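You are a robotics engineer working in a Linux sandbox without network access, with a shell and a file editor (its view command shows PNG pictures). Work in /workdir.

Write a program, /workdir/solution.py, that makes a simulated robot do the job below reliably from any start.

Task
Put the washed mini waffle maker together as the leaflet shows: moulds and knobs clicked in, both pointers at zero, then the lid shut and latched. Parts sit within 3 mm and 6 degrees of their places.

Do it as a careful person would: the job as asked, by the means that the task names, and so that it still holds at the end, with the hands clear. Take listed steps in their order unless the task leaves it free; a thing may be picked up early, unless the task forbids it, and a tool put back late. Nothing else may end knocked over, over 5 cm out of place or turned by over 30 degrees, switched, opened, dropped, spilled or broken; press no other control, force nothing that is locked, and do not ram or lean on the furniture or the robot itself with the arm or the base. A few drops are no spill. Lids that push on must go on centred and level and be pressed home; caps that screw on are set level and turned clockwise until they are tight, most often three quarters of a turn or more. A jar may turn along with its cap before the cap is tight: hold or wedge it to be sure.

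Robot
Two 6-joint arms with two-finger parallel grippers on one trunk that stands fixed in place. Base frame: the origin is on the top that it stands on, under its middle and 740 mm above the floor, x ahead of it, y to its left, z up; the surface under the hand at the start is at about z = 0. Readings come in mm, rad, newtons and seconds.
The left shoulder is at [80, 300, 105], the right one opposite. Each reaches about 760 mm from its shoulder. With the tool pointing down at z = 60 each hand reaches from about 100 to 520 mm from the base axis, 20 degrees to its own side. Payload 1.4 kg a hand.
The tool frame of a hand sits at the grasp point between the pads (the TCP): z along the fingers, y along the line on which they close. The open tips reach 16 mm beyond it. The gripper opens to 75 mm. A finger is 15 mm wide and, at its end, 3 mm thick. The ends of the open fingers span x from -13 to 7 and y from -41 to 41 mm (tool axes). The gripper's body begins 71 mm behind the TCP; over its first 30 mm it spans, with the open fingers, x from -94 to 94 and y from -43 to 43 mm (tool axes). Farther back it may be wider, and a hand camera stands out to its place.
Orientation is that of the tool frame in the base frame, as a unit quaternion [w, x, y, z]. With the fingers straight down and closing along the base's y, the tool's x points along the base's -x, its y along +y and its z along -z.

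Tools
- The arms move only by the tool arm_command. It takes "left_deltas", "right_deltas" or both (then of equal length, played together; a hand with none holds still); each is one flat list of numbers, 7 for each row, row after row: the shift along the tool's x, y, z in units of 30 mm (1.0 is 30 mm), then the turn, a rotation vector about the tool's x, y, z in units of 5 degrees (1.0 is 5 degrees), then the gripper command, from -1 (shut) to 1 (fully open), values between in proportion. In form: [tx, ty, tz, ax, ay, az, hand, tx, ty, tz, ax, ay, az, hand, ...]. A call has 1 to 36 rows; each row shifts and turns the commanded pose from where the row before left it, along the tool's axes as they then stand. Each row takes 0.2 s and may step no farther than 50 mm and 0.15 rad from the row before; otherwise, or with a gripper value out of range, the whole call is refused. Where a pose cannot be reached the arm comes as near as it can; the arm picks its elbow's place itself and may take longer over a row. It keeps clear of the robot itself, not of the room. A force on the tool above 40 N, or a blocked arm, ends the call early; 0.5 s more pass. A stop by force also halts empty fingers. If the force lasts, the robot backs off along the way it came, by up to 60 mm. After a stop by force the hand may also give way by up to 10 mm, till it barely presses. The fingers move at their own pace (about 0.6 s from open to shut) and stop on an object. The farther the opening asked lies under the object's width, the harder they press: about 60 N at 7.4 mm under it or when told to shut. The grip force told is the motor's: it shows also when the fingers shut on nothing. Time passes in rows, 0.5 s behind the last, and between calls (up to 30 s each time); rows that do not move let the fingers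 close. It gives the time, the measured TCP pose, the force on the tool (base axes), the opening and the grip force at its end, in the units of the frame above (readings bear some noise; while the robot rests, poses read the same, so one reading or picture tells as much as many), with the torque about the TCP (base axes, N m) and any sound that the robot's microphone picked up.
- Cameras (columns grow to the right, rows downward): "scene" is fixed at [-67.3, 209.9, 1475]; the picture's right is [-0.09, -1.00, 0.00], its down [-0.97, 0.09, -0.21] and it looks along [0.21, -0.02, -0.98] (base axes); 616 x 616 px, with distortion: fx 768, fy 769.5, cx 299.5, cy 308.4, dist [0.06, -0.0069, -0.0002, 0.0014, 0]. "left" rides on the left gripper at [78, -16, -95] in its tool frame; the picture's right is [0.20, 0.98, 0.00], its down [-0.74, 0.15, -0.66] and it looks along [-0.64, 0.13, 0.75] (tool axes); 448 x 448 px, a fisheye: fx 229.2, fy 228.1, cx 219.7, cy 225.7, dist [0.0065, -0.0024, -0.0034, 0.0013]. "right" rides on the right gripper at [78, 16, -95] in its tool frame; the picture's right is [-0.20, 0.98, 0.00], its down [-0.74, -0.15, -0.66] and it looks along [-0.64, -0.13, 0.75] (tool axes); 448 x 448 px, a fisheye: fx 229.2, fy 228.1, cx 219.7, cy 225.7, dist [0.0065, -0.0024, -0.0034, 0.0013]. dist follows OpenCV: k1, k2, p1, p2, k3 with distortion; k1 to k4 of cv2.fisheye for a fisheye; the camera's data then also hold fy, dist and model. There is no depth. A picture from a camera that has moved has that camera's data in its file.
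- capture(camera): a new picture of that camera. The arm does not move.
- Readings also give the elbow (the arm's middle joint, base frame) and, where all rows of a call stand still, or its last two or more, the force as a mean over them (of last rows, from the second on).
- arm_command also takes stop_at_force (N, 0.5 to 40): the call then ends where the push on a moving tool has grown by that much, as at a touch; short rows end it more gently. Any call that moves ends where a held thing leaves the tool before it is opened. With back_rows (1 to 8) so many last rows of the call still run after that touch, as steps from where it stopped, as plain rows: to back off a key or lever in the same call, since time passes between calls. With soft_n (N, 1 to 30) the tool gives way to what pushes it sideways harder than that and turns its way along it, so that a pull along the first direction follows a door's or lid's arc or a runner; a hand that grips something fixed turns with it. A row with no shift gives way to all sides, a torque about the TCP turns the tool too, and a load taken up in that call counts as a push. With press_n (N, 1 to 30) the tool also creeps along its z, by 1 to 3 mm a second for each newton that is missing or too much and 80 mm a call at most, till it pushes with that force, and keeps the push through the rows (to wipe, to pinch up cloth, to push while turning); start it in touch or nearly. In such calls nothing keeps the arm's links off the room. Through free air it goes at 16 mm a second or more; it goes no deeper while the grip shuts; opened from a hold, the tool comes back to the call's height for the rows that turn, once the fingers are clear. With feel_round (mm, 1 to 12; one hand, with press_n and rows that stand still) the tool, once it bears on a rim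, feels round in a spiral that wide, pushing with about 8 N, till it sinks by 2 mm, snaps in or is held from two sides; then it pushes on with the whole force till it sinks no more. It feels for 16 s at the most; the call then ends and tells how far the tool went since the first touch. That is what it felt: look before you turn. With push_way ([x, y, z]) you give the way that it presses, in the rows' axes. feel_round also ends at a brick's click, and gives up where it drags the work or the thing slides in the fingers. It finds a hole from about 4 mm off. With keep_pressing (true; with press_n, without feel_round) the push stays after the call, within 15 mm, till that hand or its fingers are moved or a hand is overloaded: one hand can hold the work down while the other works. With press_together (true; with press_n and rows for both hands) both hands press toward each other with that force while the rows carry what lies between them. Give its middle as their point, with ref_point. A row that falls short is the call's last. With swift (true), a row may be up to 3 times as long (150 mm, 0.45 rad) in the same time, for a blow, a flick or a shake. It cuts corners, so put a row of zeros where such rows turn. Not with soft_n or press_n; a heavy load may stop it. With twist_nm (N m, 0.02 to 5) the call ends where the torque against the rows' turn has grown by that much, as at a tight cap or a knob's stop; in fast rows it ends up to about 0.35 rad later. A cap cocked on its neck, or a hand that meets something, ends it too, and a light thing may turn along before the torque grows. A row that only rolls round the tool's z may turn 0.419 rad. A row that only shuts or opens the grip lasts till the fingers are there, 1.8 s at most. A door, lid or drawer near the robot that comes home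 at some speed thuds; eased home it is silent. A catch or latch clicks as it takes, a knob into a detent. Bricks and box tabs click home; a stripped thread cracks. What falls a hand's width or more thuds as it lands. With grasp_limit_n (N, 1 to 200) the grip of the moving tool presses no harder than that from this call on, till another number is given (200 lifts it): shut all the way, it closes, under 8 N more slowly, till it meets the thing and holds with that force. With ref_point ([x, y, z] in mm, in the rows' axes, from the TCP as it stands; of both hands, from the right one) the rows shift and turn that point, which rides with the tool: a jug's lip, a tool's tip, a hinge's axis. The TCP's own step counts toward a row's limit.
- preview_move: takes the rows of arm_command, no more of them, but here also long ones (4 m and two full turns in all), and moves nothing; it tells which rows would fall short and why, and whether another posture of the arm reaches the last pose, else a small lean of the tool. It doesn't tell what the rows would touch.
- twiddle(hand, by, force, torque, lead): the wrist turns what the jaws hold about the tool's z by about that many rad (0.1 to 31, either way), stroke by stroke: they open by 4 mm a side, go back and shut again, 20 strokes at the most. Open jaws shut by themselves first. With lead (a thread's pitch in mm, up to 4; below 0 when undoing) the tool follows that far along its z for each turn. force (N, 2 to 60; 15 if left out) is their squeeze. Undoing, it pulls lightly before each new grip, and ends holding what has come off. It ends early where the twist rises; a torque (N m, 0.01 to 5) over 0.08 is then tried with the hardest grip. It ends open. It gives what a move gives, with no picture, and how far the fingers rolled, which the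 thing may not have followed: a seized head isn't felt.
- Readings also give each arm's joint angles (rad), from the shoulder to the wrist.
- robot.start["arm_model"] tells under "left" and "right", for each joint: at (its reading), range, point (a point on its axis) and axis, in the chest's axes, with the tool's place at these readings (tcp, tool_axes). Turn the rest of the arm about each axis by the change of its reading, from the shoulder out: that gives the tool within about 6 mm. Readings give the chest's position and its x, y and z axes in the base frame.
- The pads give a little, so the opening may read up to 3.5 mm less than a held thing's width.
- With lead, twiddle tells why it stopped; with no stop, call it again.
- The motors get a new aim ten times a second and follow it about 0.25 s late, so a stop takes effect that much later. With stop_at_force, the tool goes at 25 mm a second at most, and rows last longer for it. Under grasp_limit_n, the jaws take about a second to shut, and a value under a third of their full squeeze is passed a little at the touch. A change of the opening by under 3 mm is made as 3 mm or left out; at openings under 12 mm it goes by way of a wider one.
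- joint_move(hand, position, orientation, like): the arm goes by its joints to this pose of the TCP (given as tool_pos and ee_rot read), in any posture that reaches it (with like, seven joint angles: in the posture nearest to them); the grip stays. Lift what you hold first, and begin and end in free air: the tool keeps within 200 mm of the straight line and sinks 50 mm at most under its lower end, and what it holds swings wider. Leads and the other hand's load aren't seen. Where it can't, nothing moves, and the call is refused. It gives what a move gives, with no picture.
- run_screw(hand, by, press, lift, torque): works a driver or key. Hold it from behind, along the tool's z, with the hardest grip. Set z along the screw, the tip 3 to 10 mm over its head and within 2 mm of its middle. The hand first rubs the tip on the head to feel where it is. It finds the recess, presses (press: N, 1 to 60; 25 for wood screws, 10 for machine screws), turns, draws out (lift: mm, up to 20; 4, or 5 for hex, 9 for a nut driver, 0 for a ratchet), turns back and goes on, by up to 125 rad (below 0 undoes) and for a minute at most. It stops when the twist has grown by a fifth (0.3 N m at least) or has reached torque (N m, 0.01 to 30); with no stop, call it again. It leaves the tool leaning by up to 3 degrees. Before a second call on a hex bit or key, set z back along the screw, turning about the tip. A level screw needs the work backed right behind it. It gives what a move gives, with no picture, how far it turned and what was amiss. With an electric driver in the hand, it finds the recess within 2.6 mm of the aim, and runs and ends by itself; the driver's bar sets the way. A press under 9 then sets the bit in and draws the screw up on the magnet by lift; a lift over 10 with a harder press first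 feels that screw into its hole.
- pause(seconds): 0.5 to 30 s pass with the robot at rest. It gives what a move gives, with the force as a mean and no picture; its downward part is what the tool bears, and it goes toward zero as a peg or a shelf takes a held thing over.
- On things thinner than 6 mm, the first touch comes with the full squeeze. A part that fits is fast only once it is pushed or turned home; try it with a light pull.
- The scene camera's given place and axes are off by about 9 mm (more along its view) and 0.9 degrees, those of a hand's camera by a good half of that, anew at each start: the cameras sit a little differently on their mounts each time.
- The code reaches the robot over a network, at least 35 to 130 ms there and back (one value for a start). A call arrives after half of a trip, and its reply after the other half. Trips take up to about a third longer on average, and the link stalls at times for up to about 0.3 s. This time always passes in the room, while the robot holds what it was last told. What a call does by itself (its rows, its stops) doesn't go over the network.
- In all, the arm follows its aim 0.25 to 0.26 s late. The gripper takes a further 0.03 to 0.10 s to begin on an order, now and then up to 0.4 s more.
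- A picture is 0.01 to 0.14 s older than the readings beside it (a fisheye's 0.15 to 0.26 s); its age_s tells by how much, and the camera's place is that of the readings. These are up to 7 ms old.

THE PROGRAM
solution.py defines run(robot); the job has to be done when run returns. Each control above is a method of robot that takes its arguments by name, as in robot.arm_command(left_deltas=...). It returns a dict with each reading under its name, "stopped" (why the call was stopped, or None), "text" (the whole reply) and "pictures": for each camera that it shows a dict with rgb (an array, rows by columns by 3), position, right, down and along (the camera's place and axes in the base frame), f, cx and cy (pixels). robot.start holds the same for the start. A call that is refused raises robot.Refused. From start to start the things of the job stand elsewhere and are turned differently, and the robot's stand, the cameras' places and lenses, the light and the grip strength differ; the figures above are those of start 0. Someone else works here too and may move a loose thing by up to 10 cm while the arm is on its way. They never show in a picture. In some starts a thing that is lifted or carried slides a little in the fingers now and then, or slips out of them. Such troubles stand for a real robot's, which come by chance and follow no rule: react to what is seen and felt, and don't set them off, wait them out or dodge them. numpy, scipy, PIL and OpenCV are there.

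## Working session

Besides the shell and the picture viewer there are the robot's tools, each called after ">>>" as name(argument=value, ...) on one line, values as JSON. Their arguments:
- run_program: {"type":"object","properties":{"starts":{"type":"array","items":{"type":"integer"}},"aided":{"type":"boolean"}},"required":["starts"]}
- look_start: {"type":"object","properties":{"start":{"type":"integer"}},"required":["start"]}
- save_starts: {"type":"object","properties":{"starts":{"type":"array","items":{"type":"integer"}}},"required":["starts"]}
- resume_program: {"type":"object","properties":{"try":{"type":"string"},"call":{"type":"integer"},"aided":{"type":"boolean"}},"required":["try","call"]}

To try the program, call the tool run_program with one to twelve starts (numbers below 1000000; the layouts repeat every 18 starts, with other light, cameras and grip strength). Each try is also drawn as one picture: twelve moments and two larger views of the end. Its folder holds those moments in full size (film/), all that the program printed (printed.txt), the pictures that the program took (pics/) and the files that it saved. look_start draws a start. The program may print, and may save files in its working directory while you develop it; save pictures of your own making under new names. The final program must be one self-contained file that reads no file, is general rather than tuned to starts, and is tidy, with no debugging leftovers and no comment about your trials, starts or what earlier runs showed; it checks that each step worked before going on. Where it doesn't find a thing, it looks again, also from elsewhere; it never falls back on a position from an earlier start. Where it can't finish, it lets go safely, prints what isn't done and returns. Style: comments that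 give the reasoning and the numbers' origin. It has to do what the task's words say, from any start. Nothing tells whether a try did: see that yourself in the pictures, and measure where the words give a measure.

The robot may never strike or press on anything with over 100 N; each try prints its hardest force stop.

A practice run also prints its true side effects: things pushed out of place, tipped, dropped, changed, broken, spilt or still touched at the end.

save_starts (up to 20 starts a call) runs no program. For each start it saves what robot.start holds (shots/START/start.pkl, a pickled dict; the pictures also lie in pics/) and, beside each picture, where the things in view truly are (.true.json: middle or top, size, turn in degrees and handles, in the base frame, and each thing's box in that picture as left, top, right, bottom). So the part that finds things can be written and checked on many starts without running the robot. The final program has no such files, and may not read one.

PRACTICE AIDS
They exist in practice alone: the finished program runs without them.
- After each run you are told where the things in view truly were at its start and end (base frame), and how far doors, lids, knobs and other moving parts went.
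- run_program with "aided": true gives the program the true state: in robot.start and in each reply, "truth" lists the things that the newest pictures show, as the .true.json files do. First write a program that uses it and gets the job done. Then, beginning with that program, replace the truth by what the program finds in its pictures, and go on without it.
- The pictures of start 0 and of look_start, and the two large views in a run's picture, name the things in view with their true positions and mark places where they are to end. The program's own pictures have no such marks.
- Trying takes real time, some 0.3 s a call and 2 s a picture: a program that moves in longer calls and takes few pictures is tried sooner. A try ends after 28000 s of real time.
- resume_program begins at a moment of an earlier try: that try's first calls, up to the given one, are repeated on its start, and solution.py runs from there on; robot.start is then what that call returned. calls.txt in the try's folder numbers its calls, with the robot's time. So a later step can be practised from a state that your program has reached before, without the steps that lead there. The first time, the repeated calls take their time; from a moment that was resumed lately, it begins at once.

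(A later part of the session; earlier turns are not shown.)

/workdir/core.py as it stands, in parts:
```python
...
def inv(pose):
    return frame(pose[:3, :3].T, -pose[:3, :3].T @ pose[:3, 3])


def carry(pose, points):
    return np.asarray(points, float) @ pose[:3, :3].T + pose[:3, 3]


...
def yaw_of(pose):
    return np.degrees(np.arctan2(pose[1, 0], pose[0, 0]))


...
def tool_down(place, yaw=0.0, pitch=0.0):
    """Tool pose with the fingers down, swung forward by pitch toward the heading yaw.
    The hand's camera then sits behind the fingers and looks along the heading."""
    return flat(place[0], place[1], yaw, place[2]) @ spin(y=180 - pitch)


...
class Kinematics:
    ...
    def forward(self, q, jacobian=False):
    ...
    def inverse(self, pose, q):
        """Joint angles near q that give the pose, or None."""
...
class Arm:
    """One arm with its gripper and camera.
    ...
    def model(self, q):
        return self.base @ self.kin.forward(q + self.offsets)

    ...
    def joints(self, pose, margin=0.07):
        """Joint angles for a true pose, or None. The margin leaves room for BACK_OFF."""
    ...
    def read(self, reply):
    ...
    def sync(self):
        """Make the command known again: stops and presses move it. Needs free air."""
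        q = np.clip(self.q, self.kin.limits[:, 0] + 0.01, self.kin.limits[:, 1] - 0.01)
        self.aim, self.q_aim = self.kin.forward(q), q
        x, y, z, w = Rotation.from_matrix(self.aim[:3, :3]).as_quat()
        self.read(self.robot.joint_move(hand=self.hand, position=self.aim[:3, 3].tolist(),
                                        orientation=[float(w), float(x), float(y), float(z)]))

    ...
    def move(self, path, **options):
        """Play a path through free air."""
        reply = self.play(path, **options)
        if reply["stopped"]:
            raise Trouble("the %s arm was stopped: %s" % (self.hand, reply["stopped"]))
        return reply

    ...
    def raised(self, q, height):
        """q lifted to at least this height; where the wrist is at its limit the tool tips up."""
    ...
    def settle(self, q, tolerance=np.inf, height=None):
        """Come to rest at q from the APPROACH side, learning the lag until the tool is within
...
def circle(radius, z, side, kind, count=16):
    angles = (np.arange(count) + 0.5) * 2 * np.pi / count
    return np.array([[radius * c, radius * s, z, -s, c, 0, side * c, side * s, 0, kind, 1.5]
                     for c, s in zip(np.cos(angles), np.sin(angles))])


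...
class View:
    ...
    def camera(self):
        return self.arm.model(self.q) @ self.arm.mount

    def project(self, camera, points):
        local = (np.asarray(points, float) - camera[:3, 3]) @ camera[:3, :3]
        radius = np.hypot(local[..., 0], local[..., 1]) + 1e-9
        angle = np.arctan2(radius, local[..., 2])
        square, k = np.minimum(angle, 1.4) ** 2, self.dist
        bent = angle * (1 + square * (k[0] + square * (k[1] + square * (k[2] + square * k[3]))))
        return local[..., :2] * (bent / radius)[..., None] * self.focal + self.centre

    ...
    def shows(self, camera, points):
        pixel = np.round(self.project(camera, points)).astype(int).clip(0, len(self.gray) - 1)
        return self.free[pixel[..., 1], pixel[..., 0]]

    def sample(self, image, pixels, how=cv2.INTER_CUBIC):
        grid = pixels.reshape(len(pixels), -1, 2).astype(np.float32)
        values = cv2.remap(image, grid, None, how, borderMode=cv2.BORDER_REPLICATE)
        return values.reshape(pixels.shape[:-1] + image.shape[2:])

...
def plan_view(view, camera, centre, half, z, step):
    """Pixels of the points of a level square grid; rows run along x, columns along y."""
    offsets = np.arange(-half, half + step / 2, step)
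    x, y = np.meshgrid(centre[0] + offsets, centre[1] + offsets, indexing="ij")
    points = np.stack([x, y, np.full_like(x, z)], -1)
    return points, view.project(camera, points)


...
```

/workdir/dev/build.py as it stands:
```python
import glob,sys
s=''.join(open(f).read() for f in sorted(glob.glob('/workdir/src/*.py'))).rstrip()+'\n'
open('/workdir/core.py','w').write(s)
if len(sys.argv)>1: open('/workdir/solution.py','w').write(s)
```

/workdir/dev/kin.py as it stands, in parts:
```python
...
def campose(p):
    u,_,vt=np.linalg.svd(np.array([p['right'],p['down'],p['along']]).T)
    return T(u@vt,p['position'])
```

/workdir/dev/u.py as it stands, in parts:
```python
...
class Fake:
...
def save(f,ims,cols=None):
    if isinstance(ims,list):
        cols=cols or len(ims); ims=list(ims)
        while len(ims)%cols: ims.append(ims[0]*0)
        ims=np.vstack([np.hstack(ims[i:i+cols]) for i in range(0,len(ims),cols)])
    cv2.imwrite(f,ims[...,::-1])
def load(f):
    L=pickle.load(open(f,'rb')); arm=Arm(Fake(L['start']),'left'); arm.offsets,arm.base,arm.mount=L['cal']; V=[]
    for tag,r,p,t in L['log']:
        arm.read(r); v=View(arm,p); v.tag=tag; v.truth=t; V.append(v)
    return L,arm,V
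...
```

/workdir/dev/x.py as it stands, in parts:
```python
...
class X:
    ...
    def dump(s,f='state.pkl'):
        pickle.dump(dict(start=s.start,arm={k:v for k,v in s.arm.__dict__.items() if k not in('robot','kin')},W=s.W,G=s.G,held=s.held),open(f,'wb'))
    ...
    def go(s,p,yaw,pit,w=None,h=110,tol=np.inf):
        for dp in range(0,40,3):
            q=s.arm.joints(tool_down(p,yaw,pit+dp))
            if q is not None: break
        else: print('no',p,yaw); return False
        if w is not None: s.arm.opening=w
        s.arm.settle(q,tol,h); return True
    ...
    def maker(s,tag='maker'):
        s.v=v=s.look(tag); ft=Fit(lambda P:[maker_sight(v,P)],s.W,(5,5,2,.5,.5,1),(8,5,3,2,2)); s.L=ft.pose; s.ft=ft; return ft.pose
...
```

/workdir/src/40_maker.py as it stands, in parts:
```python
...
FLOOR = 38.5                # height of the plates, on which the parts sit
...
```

>>> run_program(starts=[18,19,20,21,23,24,27,29,30,34], aided=true)

```text
start 18: the program crashed; ended at 61 s after 30 calls; force stops 0; side effects: none; picture: runs/013_start18/film.png
truly, at the start (base frame, mm): mini waffle maker middle [382.0, 513.0, 28.0], turned -92.0 degrees; drip trough middle [260.0, 326.0, 8.0], turned -91.0 degrees; drip trough middle [153.0, 271.0, 8.0], turned -58.0 degrees; corner cup middle [180.0, 443.0, 8.0], turned -62.0 degrees; corner cup middle [256.0, 239.0, 8.0], turned -72.0 degrees; corner cup middle [358.0, 185.0, 8.0], turned -87.0 degrees; corner cup middle [485.0, 183.0, 8.0], turned -100.0 degrees; mini mould middle [132.0, 112.0, 7.0], turned -80.0 degrees; mini mould middle [239.0, 34.0, 7.0], turned -120.0 degrees; mini mould middle [416.0, 185.0, 7.0], turned -95.0 degrees; mini mould middle [339.0, 13.0, 7.0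], turned -100.0 degrees; mini mould middle [380.0, 90.0, 7.0], turned -81.0 degrees; mini mould middle [418.0, 4.0, 7.0], turned -90.0 degrees; mini mould middle [532.0, 89.0, 7.0], turned -96.0 degrees; mini mould middle [520.0, 10.0, 7.0], turned -98.0 degrees; heat knob middle [312.0, 207.0, 9.0], turned -92.0 degrees
truly, at the end (base frame, mm): mini waffle maker middle [382.0, 513.0, 28.0], turned -92.0 degrees; drip trough middle [260.0, 326.0, 8.0], turned -91.0 degrees; drip trough middle [153.0, 271.0, 8.0], turned -58.0 degrees; corner cup middle [256.0, 239.0, 8.0], turned -72.0 degrees; corner cup middle [358.0, 185.0, 8.0], turned -87.0 degrees; corner cup middle [485.0, 183.0, 8.0], turned -100.0 degrees; mini mould middle [132.0, 112.0, 7.0], turned -80.0 degrees; mini mould middle [239.0, 34.0, 7.0], turned -120.0 degrees; mini mould middle [416.0, 185.0, 7.0], turned -95.0 degrees; mini mould middle [339.0, 13.0, 7.0], turned -100.0 degrees; mini mould middle [380.0, 90.0, 7.0], turned -81.0 degrees; mini mould middle [418.0, 4.0, 7.0], turned -90.0 degrees; mini mould middle [532.0, 89.0, 7.0], turned -96.0 degrees; mini mould middle [520.0, 10.0, 7.0], turned -98.0 degrees; heat knob middle [312.0, 207.0, 9.0], turned -92.0 degrees; timer knob middle [247.0, 133.0, 9.0], turned -87.0 degrees
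0.84 0.85
Traceback (most recent call last):
  File "solution.py", line 19, in run
    R.opening=0; R.settle(R.joints(tool_down((230,-260,250),75,45),0),height=200)
                 ~~~~~~~~^^^^^^^^^^^^^^^^^^^^^^^^^^^^^^^^^^^^^^^^^^^^^^^^^^^^^^^^
  File "/workdir/core.py", line 278, in settle
    back = q + BACK_OFF
           ~~^~~~~~~~~~
TypeError: unsupported operand type(s) for +: 'NoneType' and 'float'

start 19: the program ran to its end; ended at 60 s after 29 calls; force stops 0; side effects: none; picture: runs/013_start19/film.png
truly, at the start (base frame, mm): mini waffle maker middle [385.0, 391.0, 28.0], turned -82.0 degrees; drip trough middle [183.0, 321.0, 8.0], turned -114.0 degrees; drip trough middle [144.0, 179.0, 8.0], turned -58.0 degrees; corner cup middle [246.0, 198.0, 8.0], turned -52.0 degrees; corner cup middle [215.0, 124.0, 8.0], turned -80.0 degrees; corner cup middle [330.0, 63.0, 8.0], turned -72.0 degrees; corner cup middle [481.0, 59.0, 8.0], turned -103.0 degrees; mini mould middle [157.0, -10.0, 7.0], turned -73.0 degrees; mini mould middle [254.0, -66.0, 7.0], turned -101.0 degrees; mini mould middle [338.0, -6.0, 7.0], turned -92.0 degrees; mini mould middle [343.0, -83.0, 7.0], turned -83.0 degrees; mini mould middle [420.0, 85.0, 7.0], turned -85.0 degrees; mini mould middle [431.0, -62.0, 7.0], turned -97.0 degrees; mini mould middle [527.0, -16.0, 7.0], turned -94.0 degrees; mini mould middle [591.0, -110.0, 7.0], turned -110.0 degrees; heat knob middle [166.0, 90.0, 9.0], turned -110.0 degrees
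truly, at the end (base frame, mm): mini waffle maker middle [370.0, 340.0, 28.0], turned -76.0 degrees; drip trough middle [183.0, 321.0, 8.0], turned -114.0 degrees; drip trough middle [144.0, 179.0, 8.0], turned -58.0 degrees; corner cup middle [246.0, 198.0, 8.0], turned -52.0 degrees; corner cup middle [215.0, 124.0, 8.0], turned -80.0 degrees; corner cup middle [330.0, 63.0, 8.0], turned -72.0 degrees; corner cup middle [481.0, 59.0, 8.0], turned -103.0 degrees; mini mould middle [157.0, -10.0, 7.0], turned -73.0 degrees; mini mould middle [254.0, -66.0, 7.0], turned -101.0 degrees; mini mould middle [338.0, -6.0, 7.0], turned -92.0 degrees; mini mould middle [343.0, -83.0, 7.0], turned -83.0 degrees; mini mould middle [435.0, 30.0, 7.0], turned -80.0 degrees; mini mould middle [431.0, -62.0, 7.0], turned -97.0 degrees; mini mould middle [527.0, -16.0, 7.0], turned -94.0 degrees; mini mould middle [591.0, -110.0, 7.0], turned -110.0 degrees; heat knob middle [166.0, 90.0, 9.0], turned -110.0 degrees
0.83 0.91

start 20: the program ran to its end; ended at 60 s after 29 calls; force stops 0; side effects: none; picture: runs/013_start20/film.png
truly, at the start (base frame, mm): mini waffle maker middle [359.0, 398.0, 28.0], turned -81.0 degrees; drip trough middle [169.0, 285.0, 8.0], turned -91.0 degrees; drip trough middle [275.0, 162.0, 8.0], turned -74.0 degrees; corner cup middle [206.0, 182.0, 8.0], turned -66.0 degrees; corner cup middle [123.0, 168.0, 8.0], turned -78.0 degrees; corner cup middle [330.0, 85.0, 8.0], turned -94.0 degrees; corner cup middle [491.0, 65.0, 8.0], turned -102.0 degrees; mini mould middle [140.0, 70.0, 7.0], turned -105.0 degrees; mini mould middle [136.0, -92.0, 7.0], turned -105.0 degrees; mini mould middle [334.0, -15.0, 7.0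], turned -93.0 degrees; mini mould middle [249.0, -17.0, 7.0], turned -78.0 degrees; mini mould middle [422.0, 87.0, 7.0], turned -64.0 degrees; mini mould middle [384.0, -99.0, 7.0], turned -103.0 degrees; mini mould middle [567.0, 3.0, 7.0], turned -105.0 degrees; mini mould middle [464.0, -44.0, 7.0], turned -94.0 degrees; heat knob middle [230.0, 94.0, 9.0], turned -95.0 degrees
truly, at the end (base frame, mm): mini waffle maker middle [359.0, 398.0, 28.0], turned -81.0 degrees; drip trough middle [169.0, 285.0, 8.0], turned -91.0 degrees; drip trough middle [275.0, 162.0, 8.0], turned -74.0 degrees; corner cup middle [206.0, 182.0, 8.0], turned -66.0 degrees; corner cup middle [123.0, 168.0, 8.0], turned -78.0 degrees; corner cup middle [330.0, 85.0, 8.0], turned -94.0 degrees; corner cup middle [491.0, 65.0, 8.0], turned -102.0 degrees; mini mould middle [140.0, 70.0, 7.0], turned -105.0 degrees; mini mould middle [136.0, -92.0, 7.0], turned -105.0 degrees; mini mould middle [334.0, -15.0, 7.0], turned -93.0 degrees; mini mould middle [249.0, -17.0, 7.0], turned -78.0 degrees; mini mould middle [422.0, 87.0, 7.0], turned -64.0 degrees; mini mould middle [384.0, -99.0, 7.0], turned -103.0 degrees; mini mould middle [567.0, 3.0, 7.0], turned -105.0 degrees; mini mould middle [464.0, -44.0, 7.0], turned -94.0 degrees; heat knob middle [230.0, 94.0, 9.0], turned -95.0 degrees
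0.86 0.88

start 21: the program ran to its end; ended at 60 s after 29 calls; force stops 0; side effects: none; picture: runs/013_start21/film.png
truly, at the start (base frame, mm): mini waffle maker middle [389.0, 508.0, 28.0], turned -93.0 degrees; drip trough middle [265.0, 339.0, 8.0], turned -80.0 degrees; drip trough middle [163.0, 243.0, 8.0], turned -107.0 degrees; corner cup middle [174.0, 451.0, 8.0], turned -64.0 degrees; corner cup middle [223.0, 263.0, 8.0], turned -51.0 degrees; corner cup middle [260.0, 204.0, 8.0], turned -85.0 degrees; corner cup middle [383.0, 216.0, 8.0], turned -79.0 degrees; mini mould middle [145.0, 125.0, 7.0], turned -98.0 degrees; mini mould middle [223.0, 61.0, 7.0], turned -93.0 degrees; mini mould middle [325.0, 80.0, 7.0], turned -91.0 degrees; mini mould middle [334.0, 1.0, 7.0], turned -90.0 degrees; mini mould middle [402.0, 94.0, 7.0], turned -81.0 degrees; mini mould middle [410.0, 2.0, 7.0], turned -93.0 degrees; mini mould middle [501.0, 81.0, 7.0], turned -78.0 degrees; mini mould middle [606.0, 11.0, 7.0], turned -73.0 degrees; heat knob middle [331.0, 168.0, 9.0], turned -61.0 degrees
truly, at the end (base frame, mm): mini waffle maker middle [389.0, 508.0, 28.0], turned -93.0 degrees; drip trough middle [265.0, 339.0, 8.0], turned -80.0 degrees; drip trough middle [163.0, 243.0, 8.0], turned -107.0 degrees; corner cup middle [174.0, 451.0, 8.0], turned -64.0 degrees; corner cup middle [223.0, 263.0, 8.0], turned -51.0 degrees; corner cup middle [260.0, 204.0, 8.0], turned -85.0 degrees; corner cup middle [383.0, 216.0, 8.0], turned -79.0 degrees; mini mould middle [145.0, 125.0, 7.0], turned -98.0 degrees; mini mould middle [223.0, 61.0, 7.0], turned -93.0 degrees; mini mould middle [325.0, 80.0, 7.0], turned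 -91.0 degrees; mini mould middle [334.0, 1.0, 7.0], turned -90.0 degrees; mini mould middle [402.0, 94.0, 7.0], turned -81.0 degrees; mini mould middle [410.0, 2.0, 7.0], turned -93.0 degrees; mini mould middle [501.0, 81.0, 7.0], turned -78.0 degrees; mini mould middle [606.0, 11.0, 7.0], turned -73.0 degrees; heat knob middle [331.0, 168.0, 9.0], turned -61.0 degrees
0.86 0.91

start 23: the program ran to its end; ended at 60 s after 29 calls; force stops 0; side effects: none; picture: runs/013_start23/film.png
truly, at the start (base frame, mm): mini waffle maker middle [361.0, 416.0, 28.0], turned -87.0 degrees; drip trough middle [176.0, 295.0, 8.0], turned -116.0 degrees; drip trough middle [267.0, 146.0, 8.0], turned -86.0 degrees; corner cup middle [254.0, 212.0, 8.0], turned -77.0 degrees; corner cup middle [207.0, 219.0, 8.0], turned -102.0 degrees; corner cup middle [340.0, 63.0, 8.0], turned -117.0 degrees; corner cup middle [423.0, 133.0, 8.0], turned -86.0 degrees; mini mould middle [151.0, -4.0, 7.0], turned -99.0 degrees; mini mould middle [258.0, -98.0, 7.0], turned -93.0 degrees; mini mould middle [240.0, -19.0, 7.0], turned -100.0 degrees; mini mould middle [340.0, -102.0, 7.0], turned -89.0 degrees; mini mould middle [410.0, 50.0, 7.0], turned -111.0 degrees; mini mould middle [428.0, -63.0, 7.0], turned -96.0 degrees; mini mould middle [607.0, 3.0, 7.0], turned -82.0 degrees; mini mould middle [529.0, -82.0, 7.0], turned -105.0 degrees; heat knob middle [190.0, 160.0, 9.0], turned -73.0 degrees
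truly, at the end (base frame, mm): mini waffle maker middle [358.0, 357.0, 28.0], turned -82.0 degrees; drip trough middle [267.0, 146.0, 8.0], turned -86.0 degrees; corner cup middle [254.0, 212.0, 8.0], turned -77.0 degrees; corner cup middle [207.0, 219.0, 8.0], turned -102.0 degrees; corner cup middle [340.0, 63.0, 8.0], turned -117.0 degrees; corner cup middle [429.0, 87.0, 8.0], turned -96.0 degrees; mini mould middle [151.0, -4.0, 7.0], turned -99.0 degrees; mini mould middle [258.0, -98.0, 7.0], turned -93.0 degrees; mini mould middle [240.0, -19.0, 7.0], turned -100.0 degrees; mini mould middle [340.0, -102.0, 7.0], turned -89.0 degrees; mini mould middle [410.0, 50.0, 7.0], turned -111.0 degrees; mini mould middle [428.0, -63.0, 7.0], turned -96.0 degrees; mini mould middle [607.0, 3.0, 7.0], turned -82.0 degrees; mini mould middle [529.0, -82.0, 7.0], turned -105.0 degrees; heat knob middle [190.0, 160.0, 9.0], turned -73.0 degrees; timer knob middle [206.0, 99.0, 9.0], turned -102.0 degrees
0.85 0.87

start 24: the program ran to its end; ended at 59 s after 29 calls; force stops 0; side effects: none; picture: runs/013_start24/film.png
truly, at the start (base frame, mm): mini waffle maker middle [382.0, 488.0, 28.0], turned -92.0 degrees; drip trough middle [185.0, 434.0, 8.0], turned -89.0 degrees; drip trough middle [146.0, 312.0, 8.0], turned -88.0 degrees; corner cup middle [226.0, 325.0, 8.0], turned -70.0 degrees; corner cup middle [163.0, 203.0, 8.0], turned -56.0 degrees; corner cup middle [257.0, 243.0, 8.0], turned -62.0 degrees; corner cup middle [485.0, 194.0, 8.0], turned -94.0 degrees; mini mould middle [264.0, 93.0, 7.0], turned -90.0 degrees; mini mould middle [132.0, 120.0, 7.0], turned -101.0 degrees; mini mould middle [409.0, 163.0, 7.0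], turned -99.0 degrees; mini mould middle [327.0, 10.0, 7.0], turned -82.0 degrees; mini mould middle [383.0, 86.0, 7.0], turned -94.0 degrees; mini mould middle [415.0, 8.0, 7.0], turned -93.0 degrees; mini mould middle [495.0, 99.0, 7.0], turned -87.0 degrees; mini mould middle [584.0, 63.0, 7.0], turned -76.0 degrees; heat knob middle [229.0, 187.0, 9.0], turned -72.0 degrees
truly, at the end (base frame, mm): mini waffle maker middle [382.0, 488.0, 28.0], turned -92.0 degrees; drip trough middle [185.0, 434.0, 8.0], turned -89.0 degrees; drip trough middle [146.0, 312.0, 8.0], turned -88.0 degrees; corner cup middle [226.0, 325.0, 8.0], turned -70.0 degrees; corner cup middle [163.0, 203.0, 8.0], turned -56.0 degrees; corner cup middle [257.0, 243.0, 8.0], turned -62.0 degrees; corner cup middle [485.0, 194.0, 8.0], turned -94.0 degrees; mini mould middle [132.0, 120.0, 7.0], turned -101.0 degrees; mini mould middle [409.0, 163.0, 7.0], turned -99.0 degrees; mini mould middle [327.0, 10.0, 7.0], turned -82.0 degrees; mini mould middle [383.0, 86.0, 7.0], turned -94.0 degrees; mini mould middle [415.0, 8.0, 7.0], turned -93.0 degrees; mini mould middle [495.0, 99.0, 7.0], turned -87.0 degrees; mini mould middle [584.0, 63.0, 7.0], turned -76.0 degrees; heat knob middle [229.0, 187.0, 9.0], turned -72.0 degrees; waffle maker lid middle [400.0, 312.0, 20.0], turned to 180.0 degrees (shut 0.0, open 180.0)
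truly, parts that move: waffle maker lid turns from 0 (shut) to 180 (open) degrees: 180 at the start, 180 to 180 on the way, 180 at the end; lid latch turns from 0 (shut) to 90 (open) degrees: 90 at the start, 90 to 90 on the way, 90 at the end
0.89 0.78

start 27: the program ran to its end; ended at 61 s after 29 calls; force stops 0; side effects: none; picture: runs/013_start27/film.png
truly, at the start (base frame, mm): mini waffle maker middle [373.0, 486.0, 28.0], turned -92.0 degrees; drip trough middle [174.0, 448.0, 8.0], turned -115.0 degrees; drip trough middle [158.0, 309.0, 8.0], turned -94.0 degrees; corner cup middle [212.0, 331.0, 8.0], turned -88.0 degrees; corner cup middle [238.0, 246.0, 8.0], turned -127.0 degrees; corner cup middle [339.0, 144.0, 8.0], turned -96.0 degrees; corner cup middle [498.0, 189.0, 8.0], turned -93.0 degrees; mini mould middle [150.0, 134.0, 7.0], turned -62.0 degrees; mini mould middle [161.0, 19.0, 7.0], turned -66.0 degrees; mini mould middle [276.0, 79.0, 7.0], turned -96.0 degrees; mini mould middle [288.0, 5.0, 7.0], turned -93.0 degrees; mini mould middle [407.0, 139.0, 7.0], turned -116.0 degrees; mini mould middle [399.0, 45.0, 7.0], turned -113.0 degrees; mini mould middle [582.0, 121.0, 7.0], turned -104.0 degrees; mini mould middle [569.0, 28.0, 7.0], turned -120.0 degrees; heat knob middle [183.0, 206.0, 9.0], turned -118.0 degrees
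truly, at the end (base frame, mm): mini waffle maker middle [373.0, 486.0, 28.0], turned -92.0 degrees; drip trough middle [174.0, 448.0, 8.0], turned -115.0 degrees; drip trough middle [158.0, 309.0, 8.0], turned -94.0 degrees; corner cup middle [238.0, 246.0, 8.0], turned -127.0 degrees; corner cup middle [339.0, 144.0, 8.0], turned -96.0 degrees; corner cup middle [498.0, 189.0, 8.0], turned -93.0 degrees; mini mould middle [150.0, 134.0, 7.0], turned -62.0 degrees; mini mould middle [161.0, 19.0, 7.0], turned -66.0 degrees; mini mould middle [276.0, 79.0, 7.0], turned -96.0 degrees; mini mould middle [288.0, 5.0, 7.0], turned -93.0 degrees; mini mould middle [407.0, 139.0, 7.0], turned -116.0 degrees; mini mould middle [399.0, 45.0, 7.0], turned -113.0 degrees; mini mould middle [582.0, 121.0, 7.0], turned -104.0 degrees; mini mould middle [569.0, 28.0, 7.0], turned -120.0 degrees; heat knob middle [183.0, 206.0, 9.0], turned -118.0 degrees; timer knob middle [235.0, 161.0, 9.0], turned -93.0 degrees
0.92 0.78

start 29: the program ran to its end; ended at 60 s after 29 calls; force stops 0; side effects: none; picture: runs/013_start29/film.png
truly, at the start (base frame, mm): mini waffle maker middle [388.0, 477.0, 28.0], turned -92.0 degrees; drip trough middle [202.0, 415.0, 8.0], turned -98.0 degrees; drip trough middle [261.0, 221.0, 8.0], turned -92.0 degrees; corner cup middle [139.0, 417.0, 8.0], turned -118.0 degrees; corner cup middle [175.0, 299.0, 8.0], turned -110.0 degrees; corner cup middle [373.0, 187.0, 8.0], turned -101.0 degrees; corner cup middle [446.0, 165.0, 8.0], turned -111.0 degrees; mini mould middle [208.0, 92.0, 7.0], turned -82.0 degrees; mini mould middle [196.0, 14.0, 7.0], turned -97.0 degrees; mini mould middle [337.0, 77.0,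 7.0], turned -99.0 degrees; mini mould middle [333.0, 4.0, 7.0], turned -90.0 degrees; mini mould middle [432.0, 83.0, 7.0], turned -88.0 degrees; mini mould middle [423.0, 7.0, 7.0], turned -91.0 degrees; mini mould middle [625.0, 100.0, 7.0], turned -101.0 degrees; mini mould middle [537.0, 71.0, 7.0], turned -124.0 degrees; heat knob middle [215.0, 184.0, 9.0], turned -100.0 degrees
truly, at the end (base frame, mm): mini waffle maker middle [388.0, 477.0, 28.0], turned -92.0 degrees; drip trough middle [261.0, 221.0, 8.0], turned -92.0 degrees; corner cup middle [139.0, 417.0, 8.0], turned -118.0 degrees; corner cup middle [175.0, 299.0, 8.0], turned -110.0 degrees; corner cup middle [373.0, 187.0, 8.0], turned -101.0 degrees; corner cup middle [446.0, 165.0, 8.0], turned -111.0 degrees; mini mould middle [208.0, 92.0, 7.0], turned -82.0 degrees; mini mould middle [196.0, 14.0, 7.0], turned -97.0 degrees; mini mould middle [337.0, 77.0, 7.0], turned -99.0 degrees; mini mould middle [333.0, 4.0, 7.0], turned -90.0 degrees; mini mould middle [432.0, 83.0, 7.0], turned -88.0 degrees; mini mould middle [423.0, 7.0, 7.0], turned -91.0 degrees; mini mould middle [625.0, 100.0, 7.0], turned -101.0 degrees; mini mould middle [537.0, 71.0, 7.0], turned -124.0 degrees; heat knob middle [215.0, 184.0, 9.0], turned -100.0 degrees; timer knob middle [275.0, 141.0, 9.0], turned -102.0 degrees
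0.93 0.73

start 30: the program ran to its end; ended at 59 s after 29 calls; force stops 0; side effects: none; picture: runs/013_start30/film.png
truly, at the start (base frame, mm): mini waffle maker middle [367.0, 491.0, 28.0], turned -77.0 degrees; drip trough middle [267.0, 327.0, 8.0], turned -90.0 degrees; drip trough middle [157.0, 322.0, 8.0], turned -104.0 degrees; corner cup middle [138.0, 447.0, 8.0], turned -83.0 degrees; corner cup middle [205.0, 229.0, 8.0], turned -109.0 degrees; corner cup middle [358.0, 196.0, 8.0], turned -115.0 degrees; corner cup middle [467.0, 193.0, 8.0], turned -111.0 degrees; mini mould middle [128.0, 160.0, 7.0], turned -66.0 degrees; mini mould middle [188.0, 54.0, 7.0], turned -79.0 degrees; mini mould middle [304.0, 86.0, 7.0], turned -105.0 degrees; mini mould middle [344.0, -1.0, 7.0], turned -93.0 degrees; mini mould middle [411.0, 97.0, 7.0], turned -101.0 degrees; mini mould middle [416.0, 17.0, 7.0], turned -89.0 degrees; mini mould middle [489.0, 90.0, 7.0], turned -97.0 degrees; mini mould middle [602.0, 18.0, 7.0], turned -81.0 degrees; heat knob middle [211.0, 156.0, 9.0], turned -96.0 degrees
truly, at the end (base frame, mm): mini waffle maker middle [367.0, 491.0, 28.0], turned -77.0 degrees; drip trough middle [267.0, 327.0, 8.0], turned -90.0 degrees; drip trough middle [157.0, 322.0, 8.0], turned -104.0 degrees; corner cup middle [205.0, 229.0, 8.0], turned -109.0 degrees; corner cup middle [358.0, 196.0, 8.0], turned -115.0 degrees; corner cup middle [467.0, 193.0, 8.0], turned -111.0 degrees; mini mould middle [128.0, 160.0, 7.0], turned -66.0 degrees; mini mould middle [188.0, 54.0, 7.0], turned -79.0 degrees; mini mould middle [304.0, 86.0, 7.0], turned -105.0 degrees; mini mould middle [344.0, -1.0, 7.0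], turned -93.0 degrees; mini mould middle [411.0, 97.0, 7.0], turned -101.0 degrees; mini mould middle [416.0, 17.0, 7.0], turned -89.0 degrees; mini mould middle [489.0, 90.0, 7.0], turned -97.0 degrees; mini mould middle [602.0, 18.0, 7.0], turned -81.0 degrees; heat knob middle [211.0, 156.0, 9.0], turned -96.0 degrees; timer knob middle [276.0, 198.0, 9.0], turned -84.0 degrees
0.93 0.78

start 34: the program ran to its end; ended at 59 s after 29 calls; force stops 0; side effects: none; picture: runs/013_start34/film.png
truly, at the start (base frame, mm): mini waffle maker middle [391.0, 408.0, 28.0], turned -92.0 degrees; drip trough middle [213.0, 355.0, 8.0], turned -102.0 degrees; drip trough middle [265.0, 199.0, 8.0], turned -92.0 degrees; corner cup middle [304.0, 124.0, 8.0], turned -94.0 degrees; corner cup middle [237.0, 135.0, 8.0], turned -88.0 degrees; corner cup middle [323.0, 60.0, 8.0], turned -95.0 degrees; corner cup middle [521.0, 79.0, 8.0], turned -86.0 degrees; mini mould middle [135.0, 34.0, 7.0], turned -72.0 degrees; mini mould middle [225.0, -7.0, 7.0], turned -89.0 degrees; mini mould middle [339.0, -16.0, 7.0], turned -81.0 degrees; mini mould middle [337.0, -101.0, 7.0], turned -91.0 degrees; mini mould middle [431.0, -14.0, 7.0], turned -85.0 degrees; mini mould middle [412.0, -99.0, 7.0], turned -79.0 degrees; mini mould middle [403.0, 70.0, 7.0], turned -58.0 degrees; mini mould middle [562.0, -50.0, 7.0], turned -104.0 degrees; heat knob middle [117.0, 176.0, 9.0], turned -118.0 degrees
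truly, at the end (base frame, mm): mini waffle maker middle [391.0, 408.0, 28.0], turned -92.0 degrees; drip trough middle [213.0, 355.0, 8.0], turned -102.0 degrees; drip trough middle [265.0, 199.0, 8.0], turned -92.0 degrees; corner cup middle [304.0, 124.0, 8.0], turned -94.0 degrees; corner cup middle [237.0, 135.0, 8.0], turned -88.0 degrees; corner cup middle [323.0, 60.0, 8.0], turned -95.0 degrees; corner cup middle [521.0, 79.0, 8.0], turned -86.0 degrees; mini mould middle [135.0, 34.0, 7.0], turned -72.0 degrees; mini mould middle [225.0, -7.0, 7.0], turned -89.0 degrees; mini mould middle [339.0, -16.0, 7.0], turned -81.0 degrees; mini mould middle [337.0, -101.0, 7.0], turned -91.0 degrees; mini mould middle [431.0, -14.0, 7.0], turned -85.0 degrees; mini mould middle [412.0, -99.0, 7.0], turned -79.0 degrees; mini mould middle [403.0, 70.0, 7.0], turned -58.0 degrees; mini mould middle [562.0, -50.0, 7.0], turned -104.0 degrees; heat knob middle [117.0, 176.0, 9.0], turned -118.0 degrees
0.92 0.77
```

```bash
cd /workdir
cat > dev/t17.py <<'E'
from u import *
ims=[]
for s in (18,19,20,21,23,24,27,29,30,34):
    L,arm,V=load(f'runs/013_start{s}/log.pkl'); W=L['W']
    if s in(19,23): print([(tuple(arm.model(v.q)[:2,3].round().astype(int).tolist()),[t['centre'][1] for t in v.truth if t['name']=='mini waffle maker']) for v in V[:10]])
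    row=[]
    for v in (V[0],V[10]):
        pts,_=plan_view(v,v.camera,(-40,110),270,0,2.); pts=carry(W,pts)[::-1,::-1][:,85:175]
        im=v.sample(v.rgb,v.project(v.camera,pts),cv2.INTER_LINEAR)*v.shows(v.camera,pts)[...,None]; im=(255*(im/255.)**.7).astype(np.uint8)
        for y in (100,150): im[::6,int((380-y)/2)-85]=(0,255,0)
        row.append(im)
    im=cv2.resize(np.hstack(row),None,fx=1.7,fy=1.7); cv2.putText(im,str(s),(5,20),0,.7,(255,0,0),2); ims.append(im)
save('v/a.png',ims,5)
E
python dev/t17.py
```

```text
[((251, 352), [340.0]), ((294, 213), [340.0]), ((200, 117), [340.0]), ((110, 52), [340.0]), ((212, -83), [340.0]), ((342, 44), [340.0]), ((386, -93), [340.0]), ((475, 38), [340.0]), ((317, 320), [340.0]), ((399, 310), [340.0])]
[((246, 350), [357.0]), ((287, 216), [357.0]), ((197, 122), [357.0]), ((109, 60), [357.0]), ((211, -76), [357.0]), ((337, 48), [357.0]), ((385, -90), [357.0]), ((471, 41), [357.0]), ((310, 319), [357.0]), ((379, 325), [357.0])]
```

View /workdir/v/a.png

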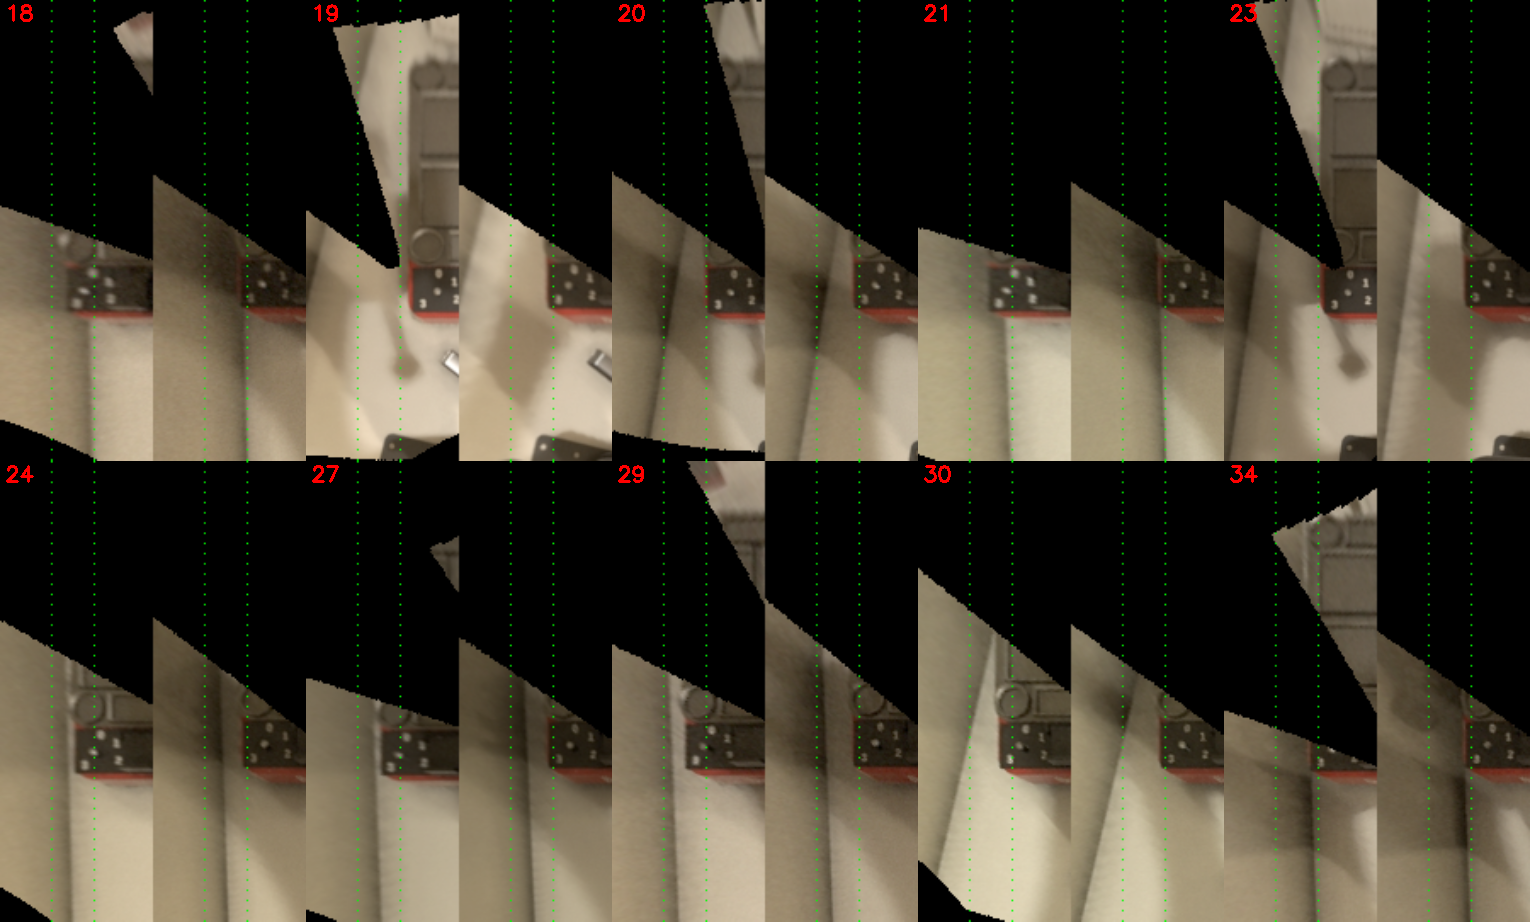

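```bash
cd /workdir && cat > solution.py <<'E'
import sys; sys.path.insert(0,'/workdir/dev')
from x import *
def run(robot):
    x=X(robot); arm=x.arm
    R=Arm(robot,'right'); R.sync(); out=[]
    P=tool_down((300,-200,330),70,75); R.opening=75; q=R.joints(P,0); print(q)
    R.move([R.raised(R.q,200)]); R.settle(q)
    for yaw,w in ((0,75),(0,24),(-90,24),(-90,75),(60,24)):
        x.go((330,70,130),yaw,0,w); R.read(arm.reply); out.append((arm.reply,robot.capture(camera='right')['pictures']['right'],robot.capture(camera='scene')['pictures']['scene']))
    pickle.dump((robot.start,out),open('shape.pkl','wb'))
E
python - <<'E'
import sys; sys.path.insert(0,'/workdir/dev')
from u import *
L=pickle.load(open('runs/013_start18/log.pkl','rb')); R=Arm(Fake(L['start']),'right')
for p,y,pi in [((300,-200,330),70,75),((330,-180,300),65,70),((330,-170,300),55,70)]: print(R.joints(tool_down(p,y,pi),0))
E
```

```text
[-0.21 -0.31  1.6   1.37  0.3  -1.07]
[-0.04 -0.37  1.78  0.91  0.52 -0.68]
[ 0.08 -0.5   1.91  0.68  0.76 -0.4 ]
```

```bash
cd /workdir && sed -i 's/tool_down((300,-200,330),70,75)/tool_down((330,-180,300),65,70)/' solution.py
```

```text
(no output)
```

>>> run_program(starts=[0], aided=true)

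```text
start 0: the program ran to its end; ended at 30 s after 19 calls; force stops 0; side effects: none; picture: runs/014_start0/film.png
truly, at the start (base frame, mm): mini waffle maker middle [382.0, 513.0, 28.0], turned -92.0 degrees; drip trough middle [260.0, 326.0, 8.0], turned -91.0 degrees; drip trough middle [153.0, 271.0, 8.0], turned -58.0 degrees; corner cup middle [180.0, 443.0, 8.0], turned -62.0 degrees; corner cup middle [256.0, 239.0, 8.0], turned -72.0 degrees; corner cup middle [358.0, 185.0, 8.0], turned -87.0 degrees; corner cup middle [485.0, 183.0, 8.0], turned -100.0 degrees; mini mould middle [132.0, 112.0, 7.0], turned -80.0 degrees; mini mould middle [239.0, 34.0, 7.0], turned -120.0 degrees; mini mould middle [416.0, 185.0, 7.0], turned -95.0 degrees; mini mould middle [339.0, 13.0, 7.0], turned -100.0 degrees; mini mould middle [380.0, 90.0, 7.0], turned -81.0 degrees; mini mould middle [418.0, 4.0, 7.0], turned -90.0 degrees; mini mould middle [532.0, 89.0, 7.0], turned -96.0 degrees; mini mould middle [520.0, 10.0, 7.0], turned -98.0 degrees; heat knob middle [312.0, 207.0, 9.0], turned -92.0 degrees
truly, at the end (base frame, mm): mini waffle maker middle [382.0, 513.0, 28.0], turned -92.0 degrees; drip trough middle [260.0, 326.0, 8.0], turned -91.0 degrees; drip trough middle [153.0, 271.0, 8.0], turned -58.0 degrees; corner cup middle [180.0, 443.0, 8.0], turned -62.0 degrees; corner cup middle [256.0, 239.0, 8.0], turned -72.0 degrees; corner cup middle [358.0, 185.0, 8.0], turned -87.0 degrees; corner cup middle [485.0, 183.0, 8.0], turned -100.0 degrees; mini mould middle [132.0, 112.0, 7.0], turned -80.0 degrees; mini mould middle [239.0, 34.0, 7.0], turned -120.0 degrees; mini mould middle [416.0, 185.0, 7.0], turned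 -95.0 degrees; mini mould middle [339.0, 13.0, 7.0], turned -100.0 degrees; mini mould middle [380.0, 90.0, 7.0], turned -81.0 degrees; mini mould middle [418.0, 4.0, 7.0], turned -90.0 degrees; mini mould middle [532.0, 89.0, 7.0], turned -96.0 degrees; mini mould middle [520.0, 10.0, 7.0], turned -98.0 degrees; heat knob middle [312.0, 207.0, 9.0], turned -92.0 degrees
[-0.  -0.4  1.8  0.9  0.5 -0.7]
```

```bash
cd /workdir && cat > dev/t18.py <<'E'
from u import *
import vis,kin
st,out=pickle.load(open('runs/014_start0/shape.pkl','rb')); A=Arm(Fake(st),'left'); ims=[]
for r,p,sc in out[:4]:
    A.read(r); C=kin.campose(p); P=A.pose; ax=carry(P,[-44,0,0])
    xs,zs=np.meshgrid(np.arange(-150,150,.7),np.arange(340,-30,-.7)); pts=np.stack([ax[0]+xs,ax[1]+0*xs,ax[2]+zs],-1)
    uv=vis.project(p,C,pts).astype(np.float32); im=cv2.remap(p['rgb'],uv,None,cv2.INTER_CUBIC); im=(255*(im/255.)**.55).astype(np.uint8)
    for x in range(-140,150,20):
        for z in range(-20,340,20): cv2.circle(im,(int((x+150)/.7),int((340-z)/.7)),1,(0,255,0) if x%100 and z%100 else (255,0,0),-1)
    ims.append(im); print(C[:3,3]-ax,A.q)
save('v/a.png',ims,4)
E
python dev/t18.py
```

```text
[-104.5  -350.8   128.12] [0.63 0.47 1.24 1.45 1.57 0.63]
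[-106.2  -349.59  125.68] [0.63 0.47 1.23 1.45 1.57 0.63]
[ -62.75 -305.    126.09] [ 0.79  0.45  1.26  1.44  1.57 -0.77]
[ -61.58 -304.2   126.1 ] [ 0.79  0.45  1.26  1.44  1.57 -0.78]
```

View /workdir/v/a.png

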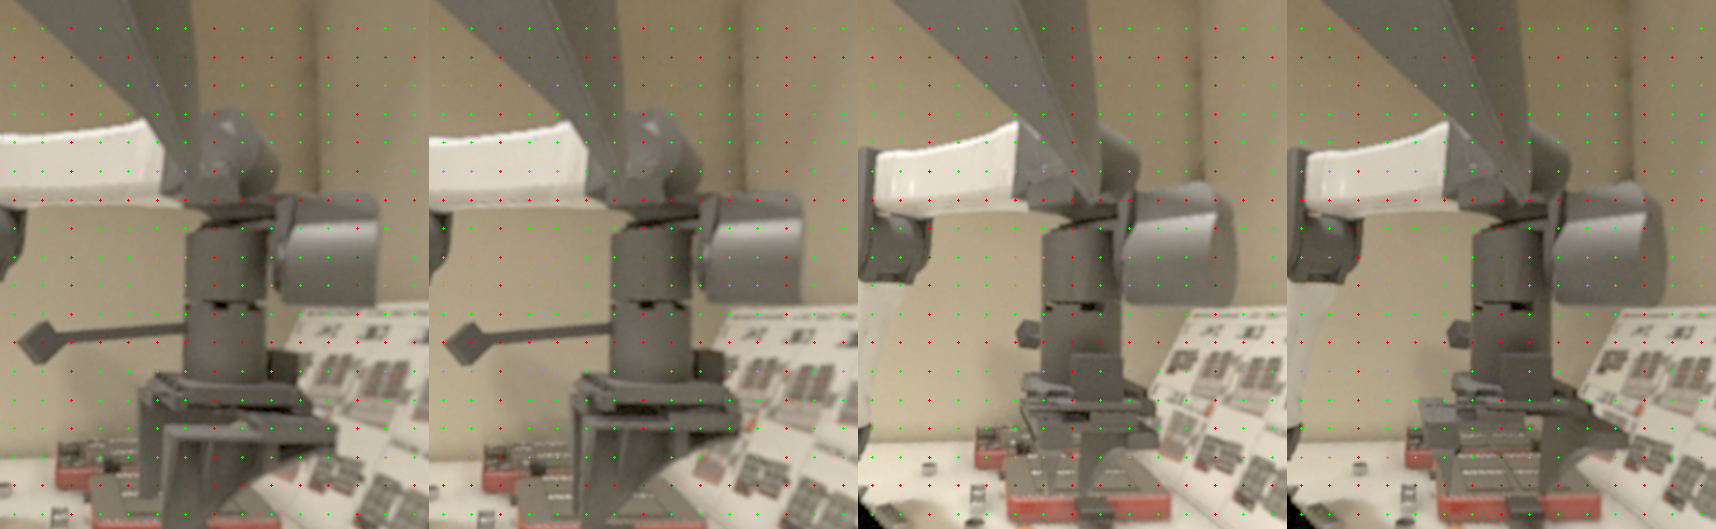

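```bash
cd /workdir
cat >> src/40_maker.py <<'E'

def find_wall(views, maker):
    """The side wall's foot as a line y = y0 + slope * x: a step from the bright table to the duller
    wall that lies in the same place in all views, unlike the arm's shadows."""
    nearest = carry(maker, [[104, 77, 0], [-151, 77, 0]])[:, 1].max()
    xs, ys = np.arange(40.0, 500.0, 6.0), np.arange(nearest - 40, nearest + 200, 2.0)
    best = (0.0, nearest + 15, 0.0)
    for slope in np.arange(-0.08, 0.081, 0.01):
        x, y = np.meshgrid(xs, ys, indexing="ij")
        points = np.stack([x, y + slope * (x - maker[0, 3]), np.zeros_like(x)], -1)
        total, count = np.zeros(len(ys)), np.full(len(ys), 25.0)
        for view in views:
            eye = view.camera[:3, 3]
            over = carry(inv(maker), points + (eye - points) * (FLOOR + 8) / eye[2])
            seen = view.shows(view.camera, points) & (np.linalg.norm(points - eye, axis=2) < 2 * eye[2])
            seen &= (over[..., 1] > 82) | (over[..., 0] < -156)
            light = view.sample(np.log(view.gray + 10), view.project(view.camera, points), cv2.INTER_LINEAR)
            step = -gaussian_filter1d(light, 1.0, order=1)
            total += (np.clip(step, -0.04, 0.04) * seen).sum(0)
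            count += seen.sum(0)
        score = total / count * (ys > nearest)
        best = max(best, (score.max(), ys[score.argmax()], slope))
    return best

E
python dev/build.py; cat > dev/t19.py <<'E'
from u import *
for f in sorted(glob.glob('runs/013_start*/log.pkl'))+sorted(glob.glob('runs/009_start*/log.pkl')):
    L,arm,V=load(f); W=L['W']; V=[v for v in V if v.tag in('survey','maker')]
    sc,y,m=find_wall(V,W); d=lambda P:(y+m*(P[...,0]-W[0,3])-P[...,1])
    print(f[5:16],'%.3f %.0f %.2f'%(sc,y,m),d(carry(W,[[0,0,0],[0,110.6,0],[84,57.8,0],[-84,57.8,0],[-130,46.6,0]])).round(),round(yaw_of(W)))
    if '009_start4' in f or '009_start0' in f:
        if 'start4' in f: q=arm.kin.inverse(tool_down((440,520,110),0,12),arm.kin.rest)+np.array([92,-46,12,120,-15,-14])/1e3
        else: q=None
        if q is not None:
            P=arm.model(q); Jm=arm.kin.forward(q+arm.offsets,True)[1]; ax=arm.base[:3,:3]@Jm[3:,4]; c=carry(P,[-44.2,0,-166]); print('  motor axis',ax,'gap of roll axis',d(c),'ext L=90',90*ax[1]+32*np.sqrt(1-ax[1]**2),'finger',d(carry(P,[[7,65,-55],[-85,65,-55]])))
E
python dev/t19.py
```

```text
013_start18 0.030 626 -0.00 [109.  -1.  55.  48.  57.] -2
013_start19 0.037 529 0.01 [176.  68. 100. 139. 161.] 14
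013_start20 0.034 529 -0.00 [119.   9.  48.  75.  93.] 9
013_start21 0.032 623 -0.01 [111.   0.  57.  49.  59.] -3
013_start23 0.037 526 -0.00 [159.  49.  90. 113. 130.] 8
013_start24 0.034 634 -0.00 [132.  21.  77.  71.  81.] -2
013_start27 0.034 621 -0.01 [132.  22.  78.  71.  81.] -3
013_start29 0.034 633 0.02 [146.  36.  93.  84.  93.] -2
013_start30 0.034 629 0.01 [124.  16.  50.  86. 107.] 13
013_start34 0.032 520 -0.02 [109.  -2.  53.  50.  60.] -2
009_start0/ 0.032 621 -0.01 [107.  -4.  52.  47.  56.] -2
009_start10 0.033 526 -0.01 [104.  -7.  43.  49.  62.] 2
009_start4/ 0.032 530 0.01 [104.  -7.  43.  49.  62.] 3
  motor axis [0.91 0.41 0.09] gap of roll axis 54.358745039019084 ext L=90 66.05948829827628 finger [-9.46  4.19]
009_start7/ 0.036 531 0.01 [127.  17.  57.  82. 100.] 9
```

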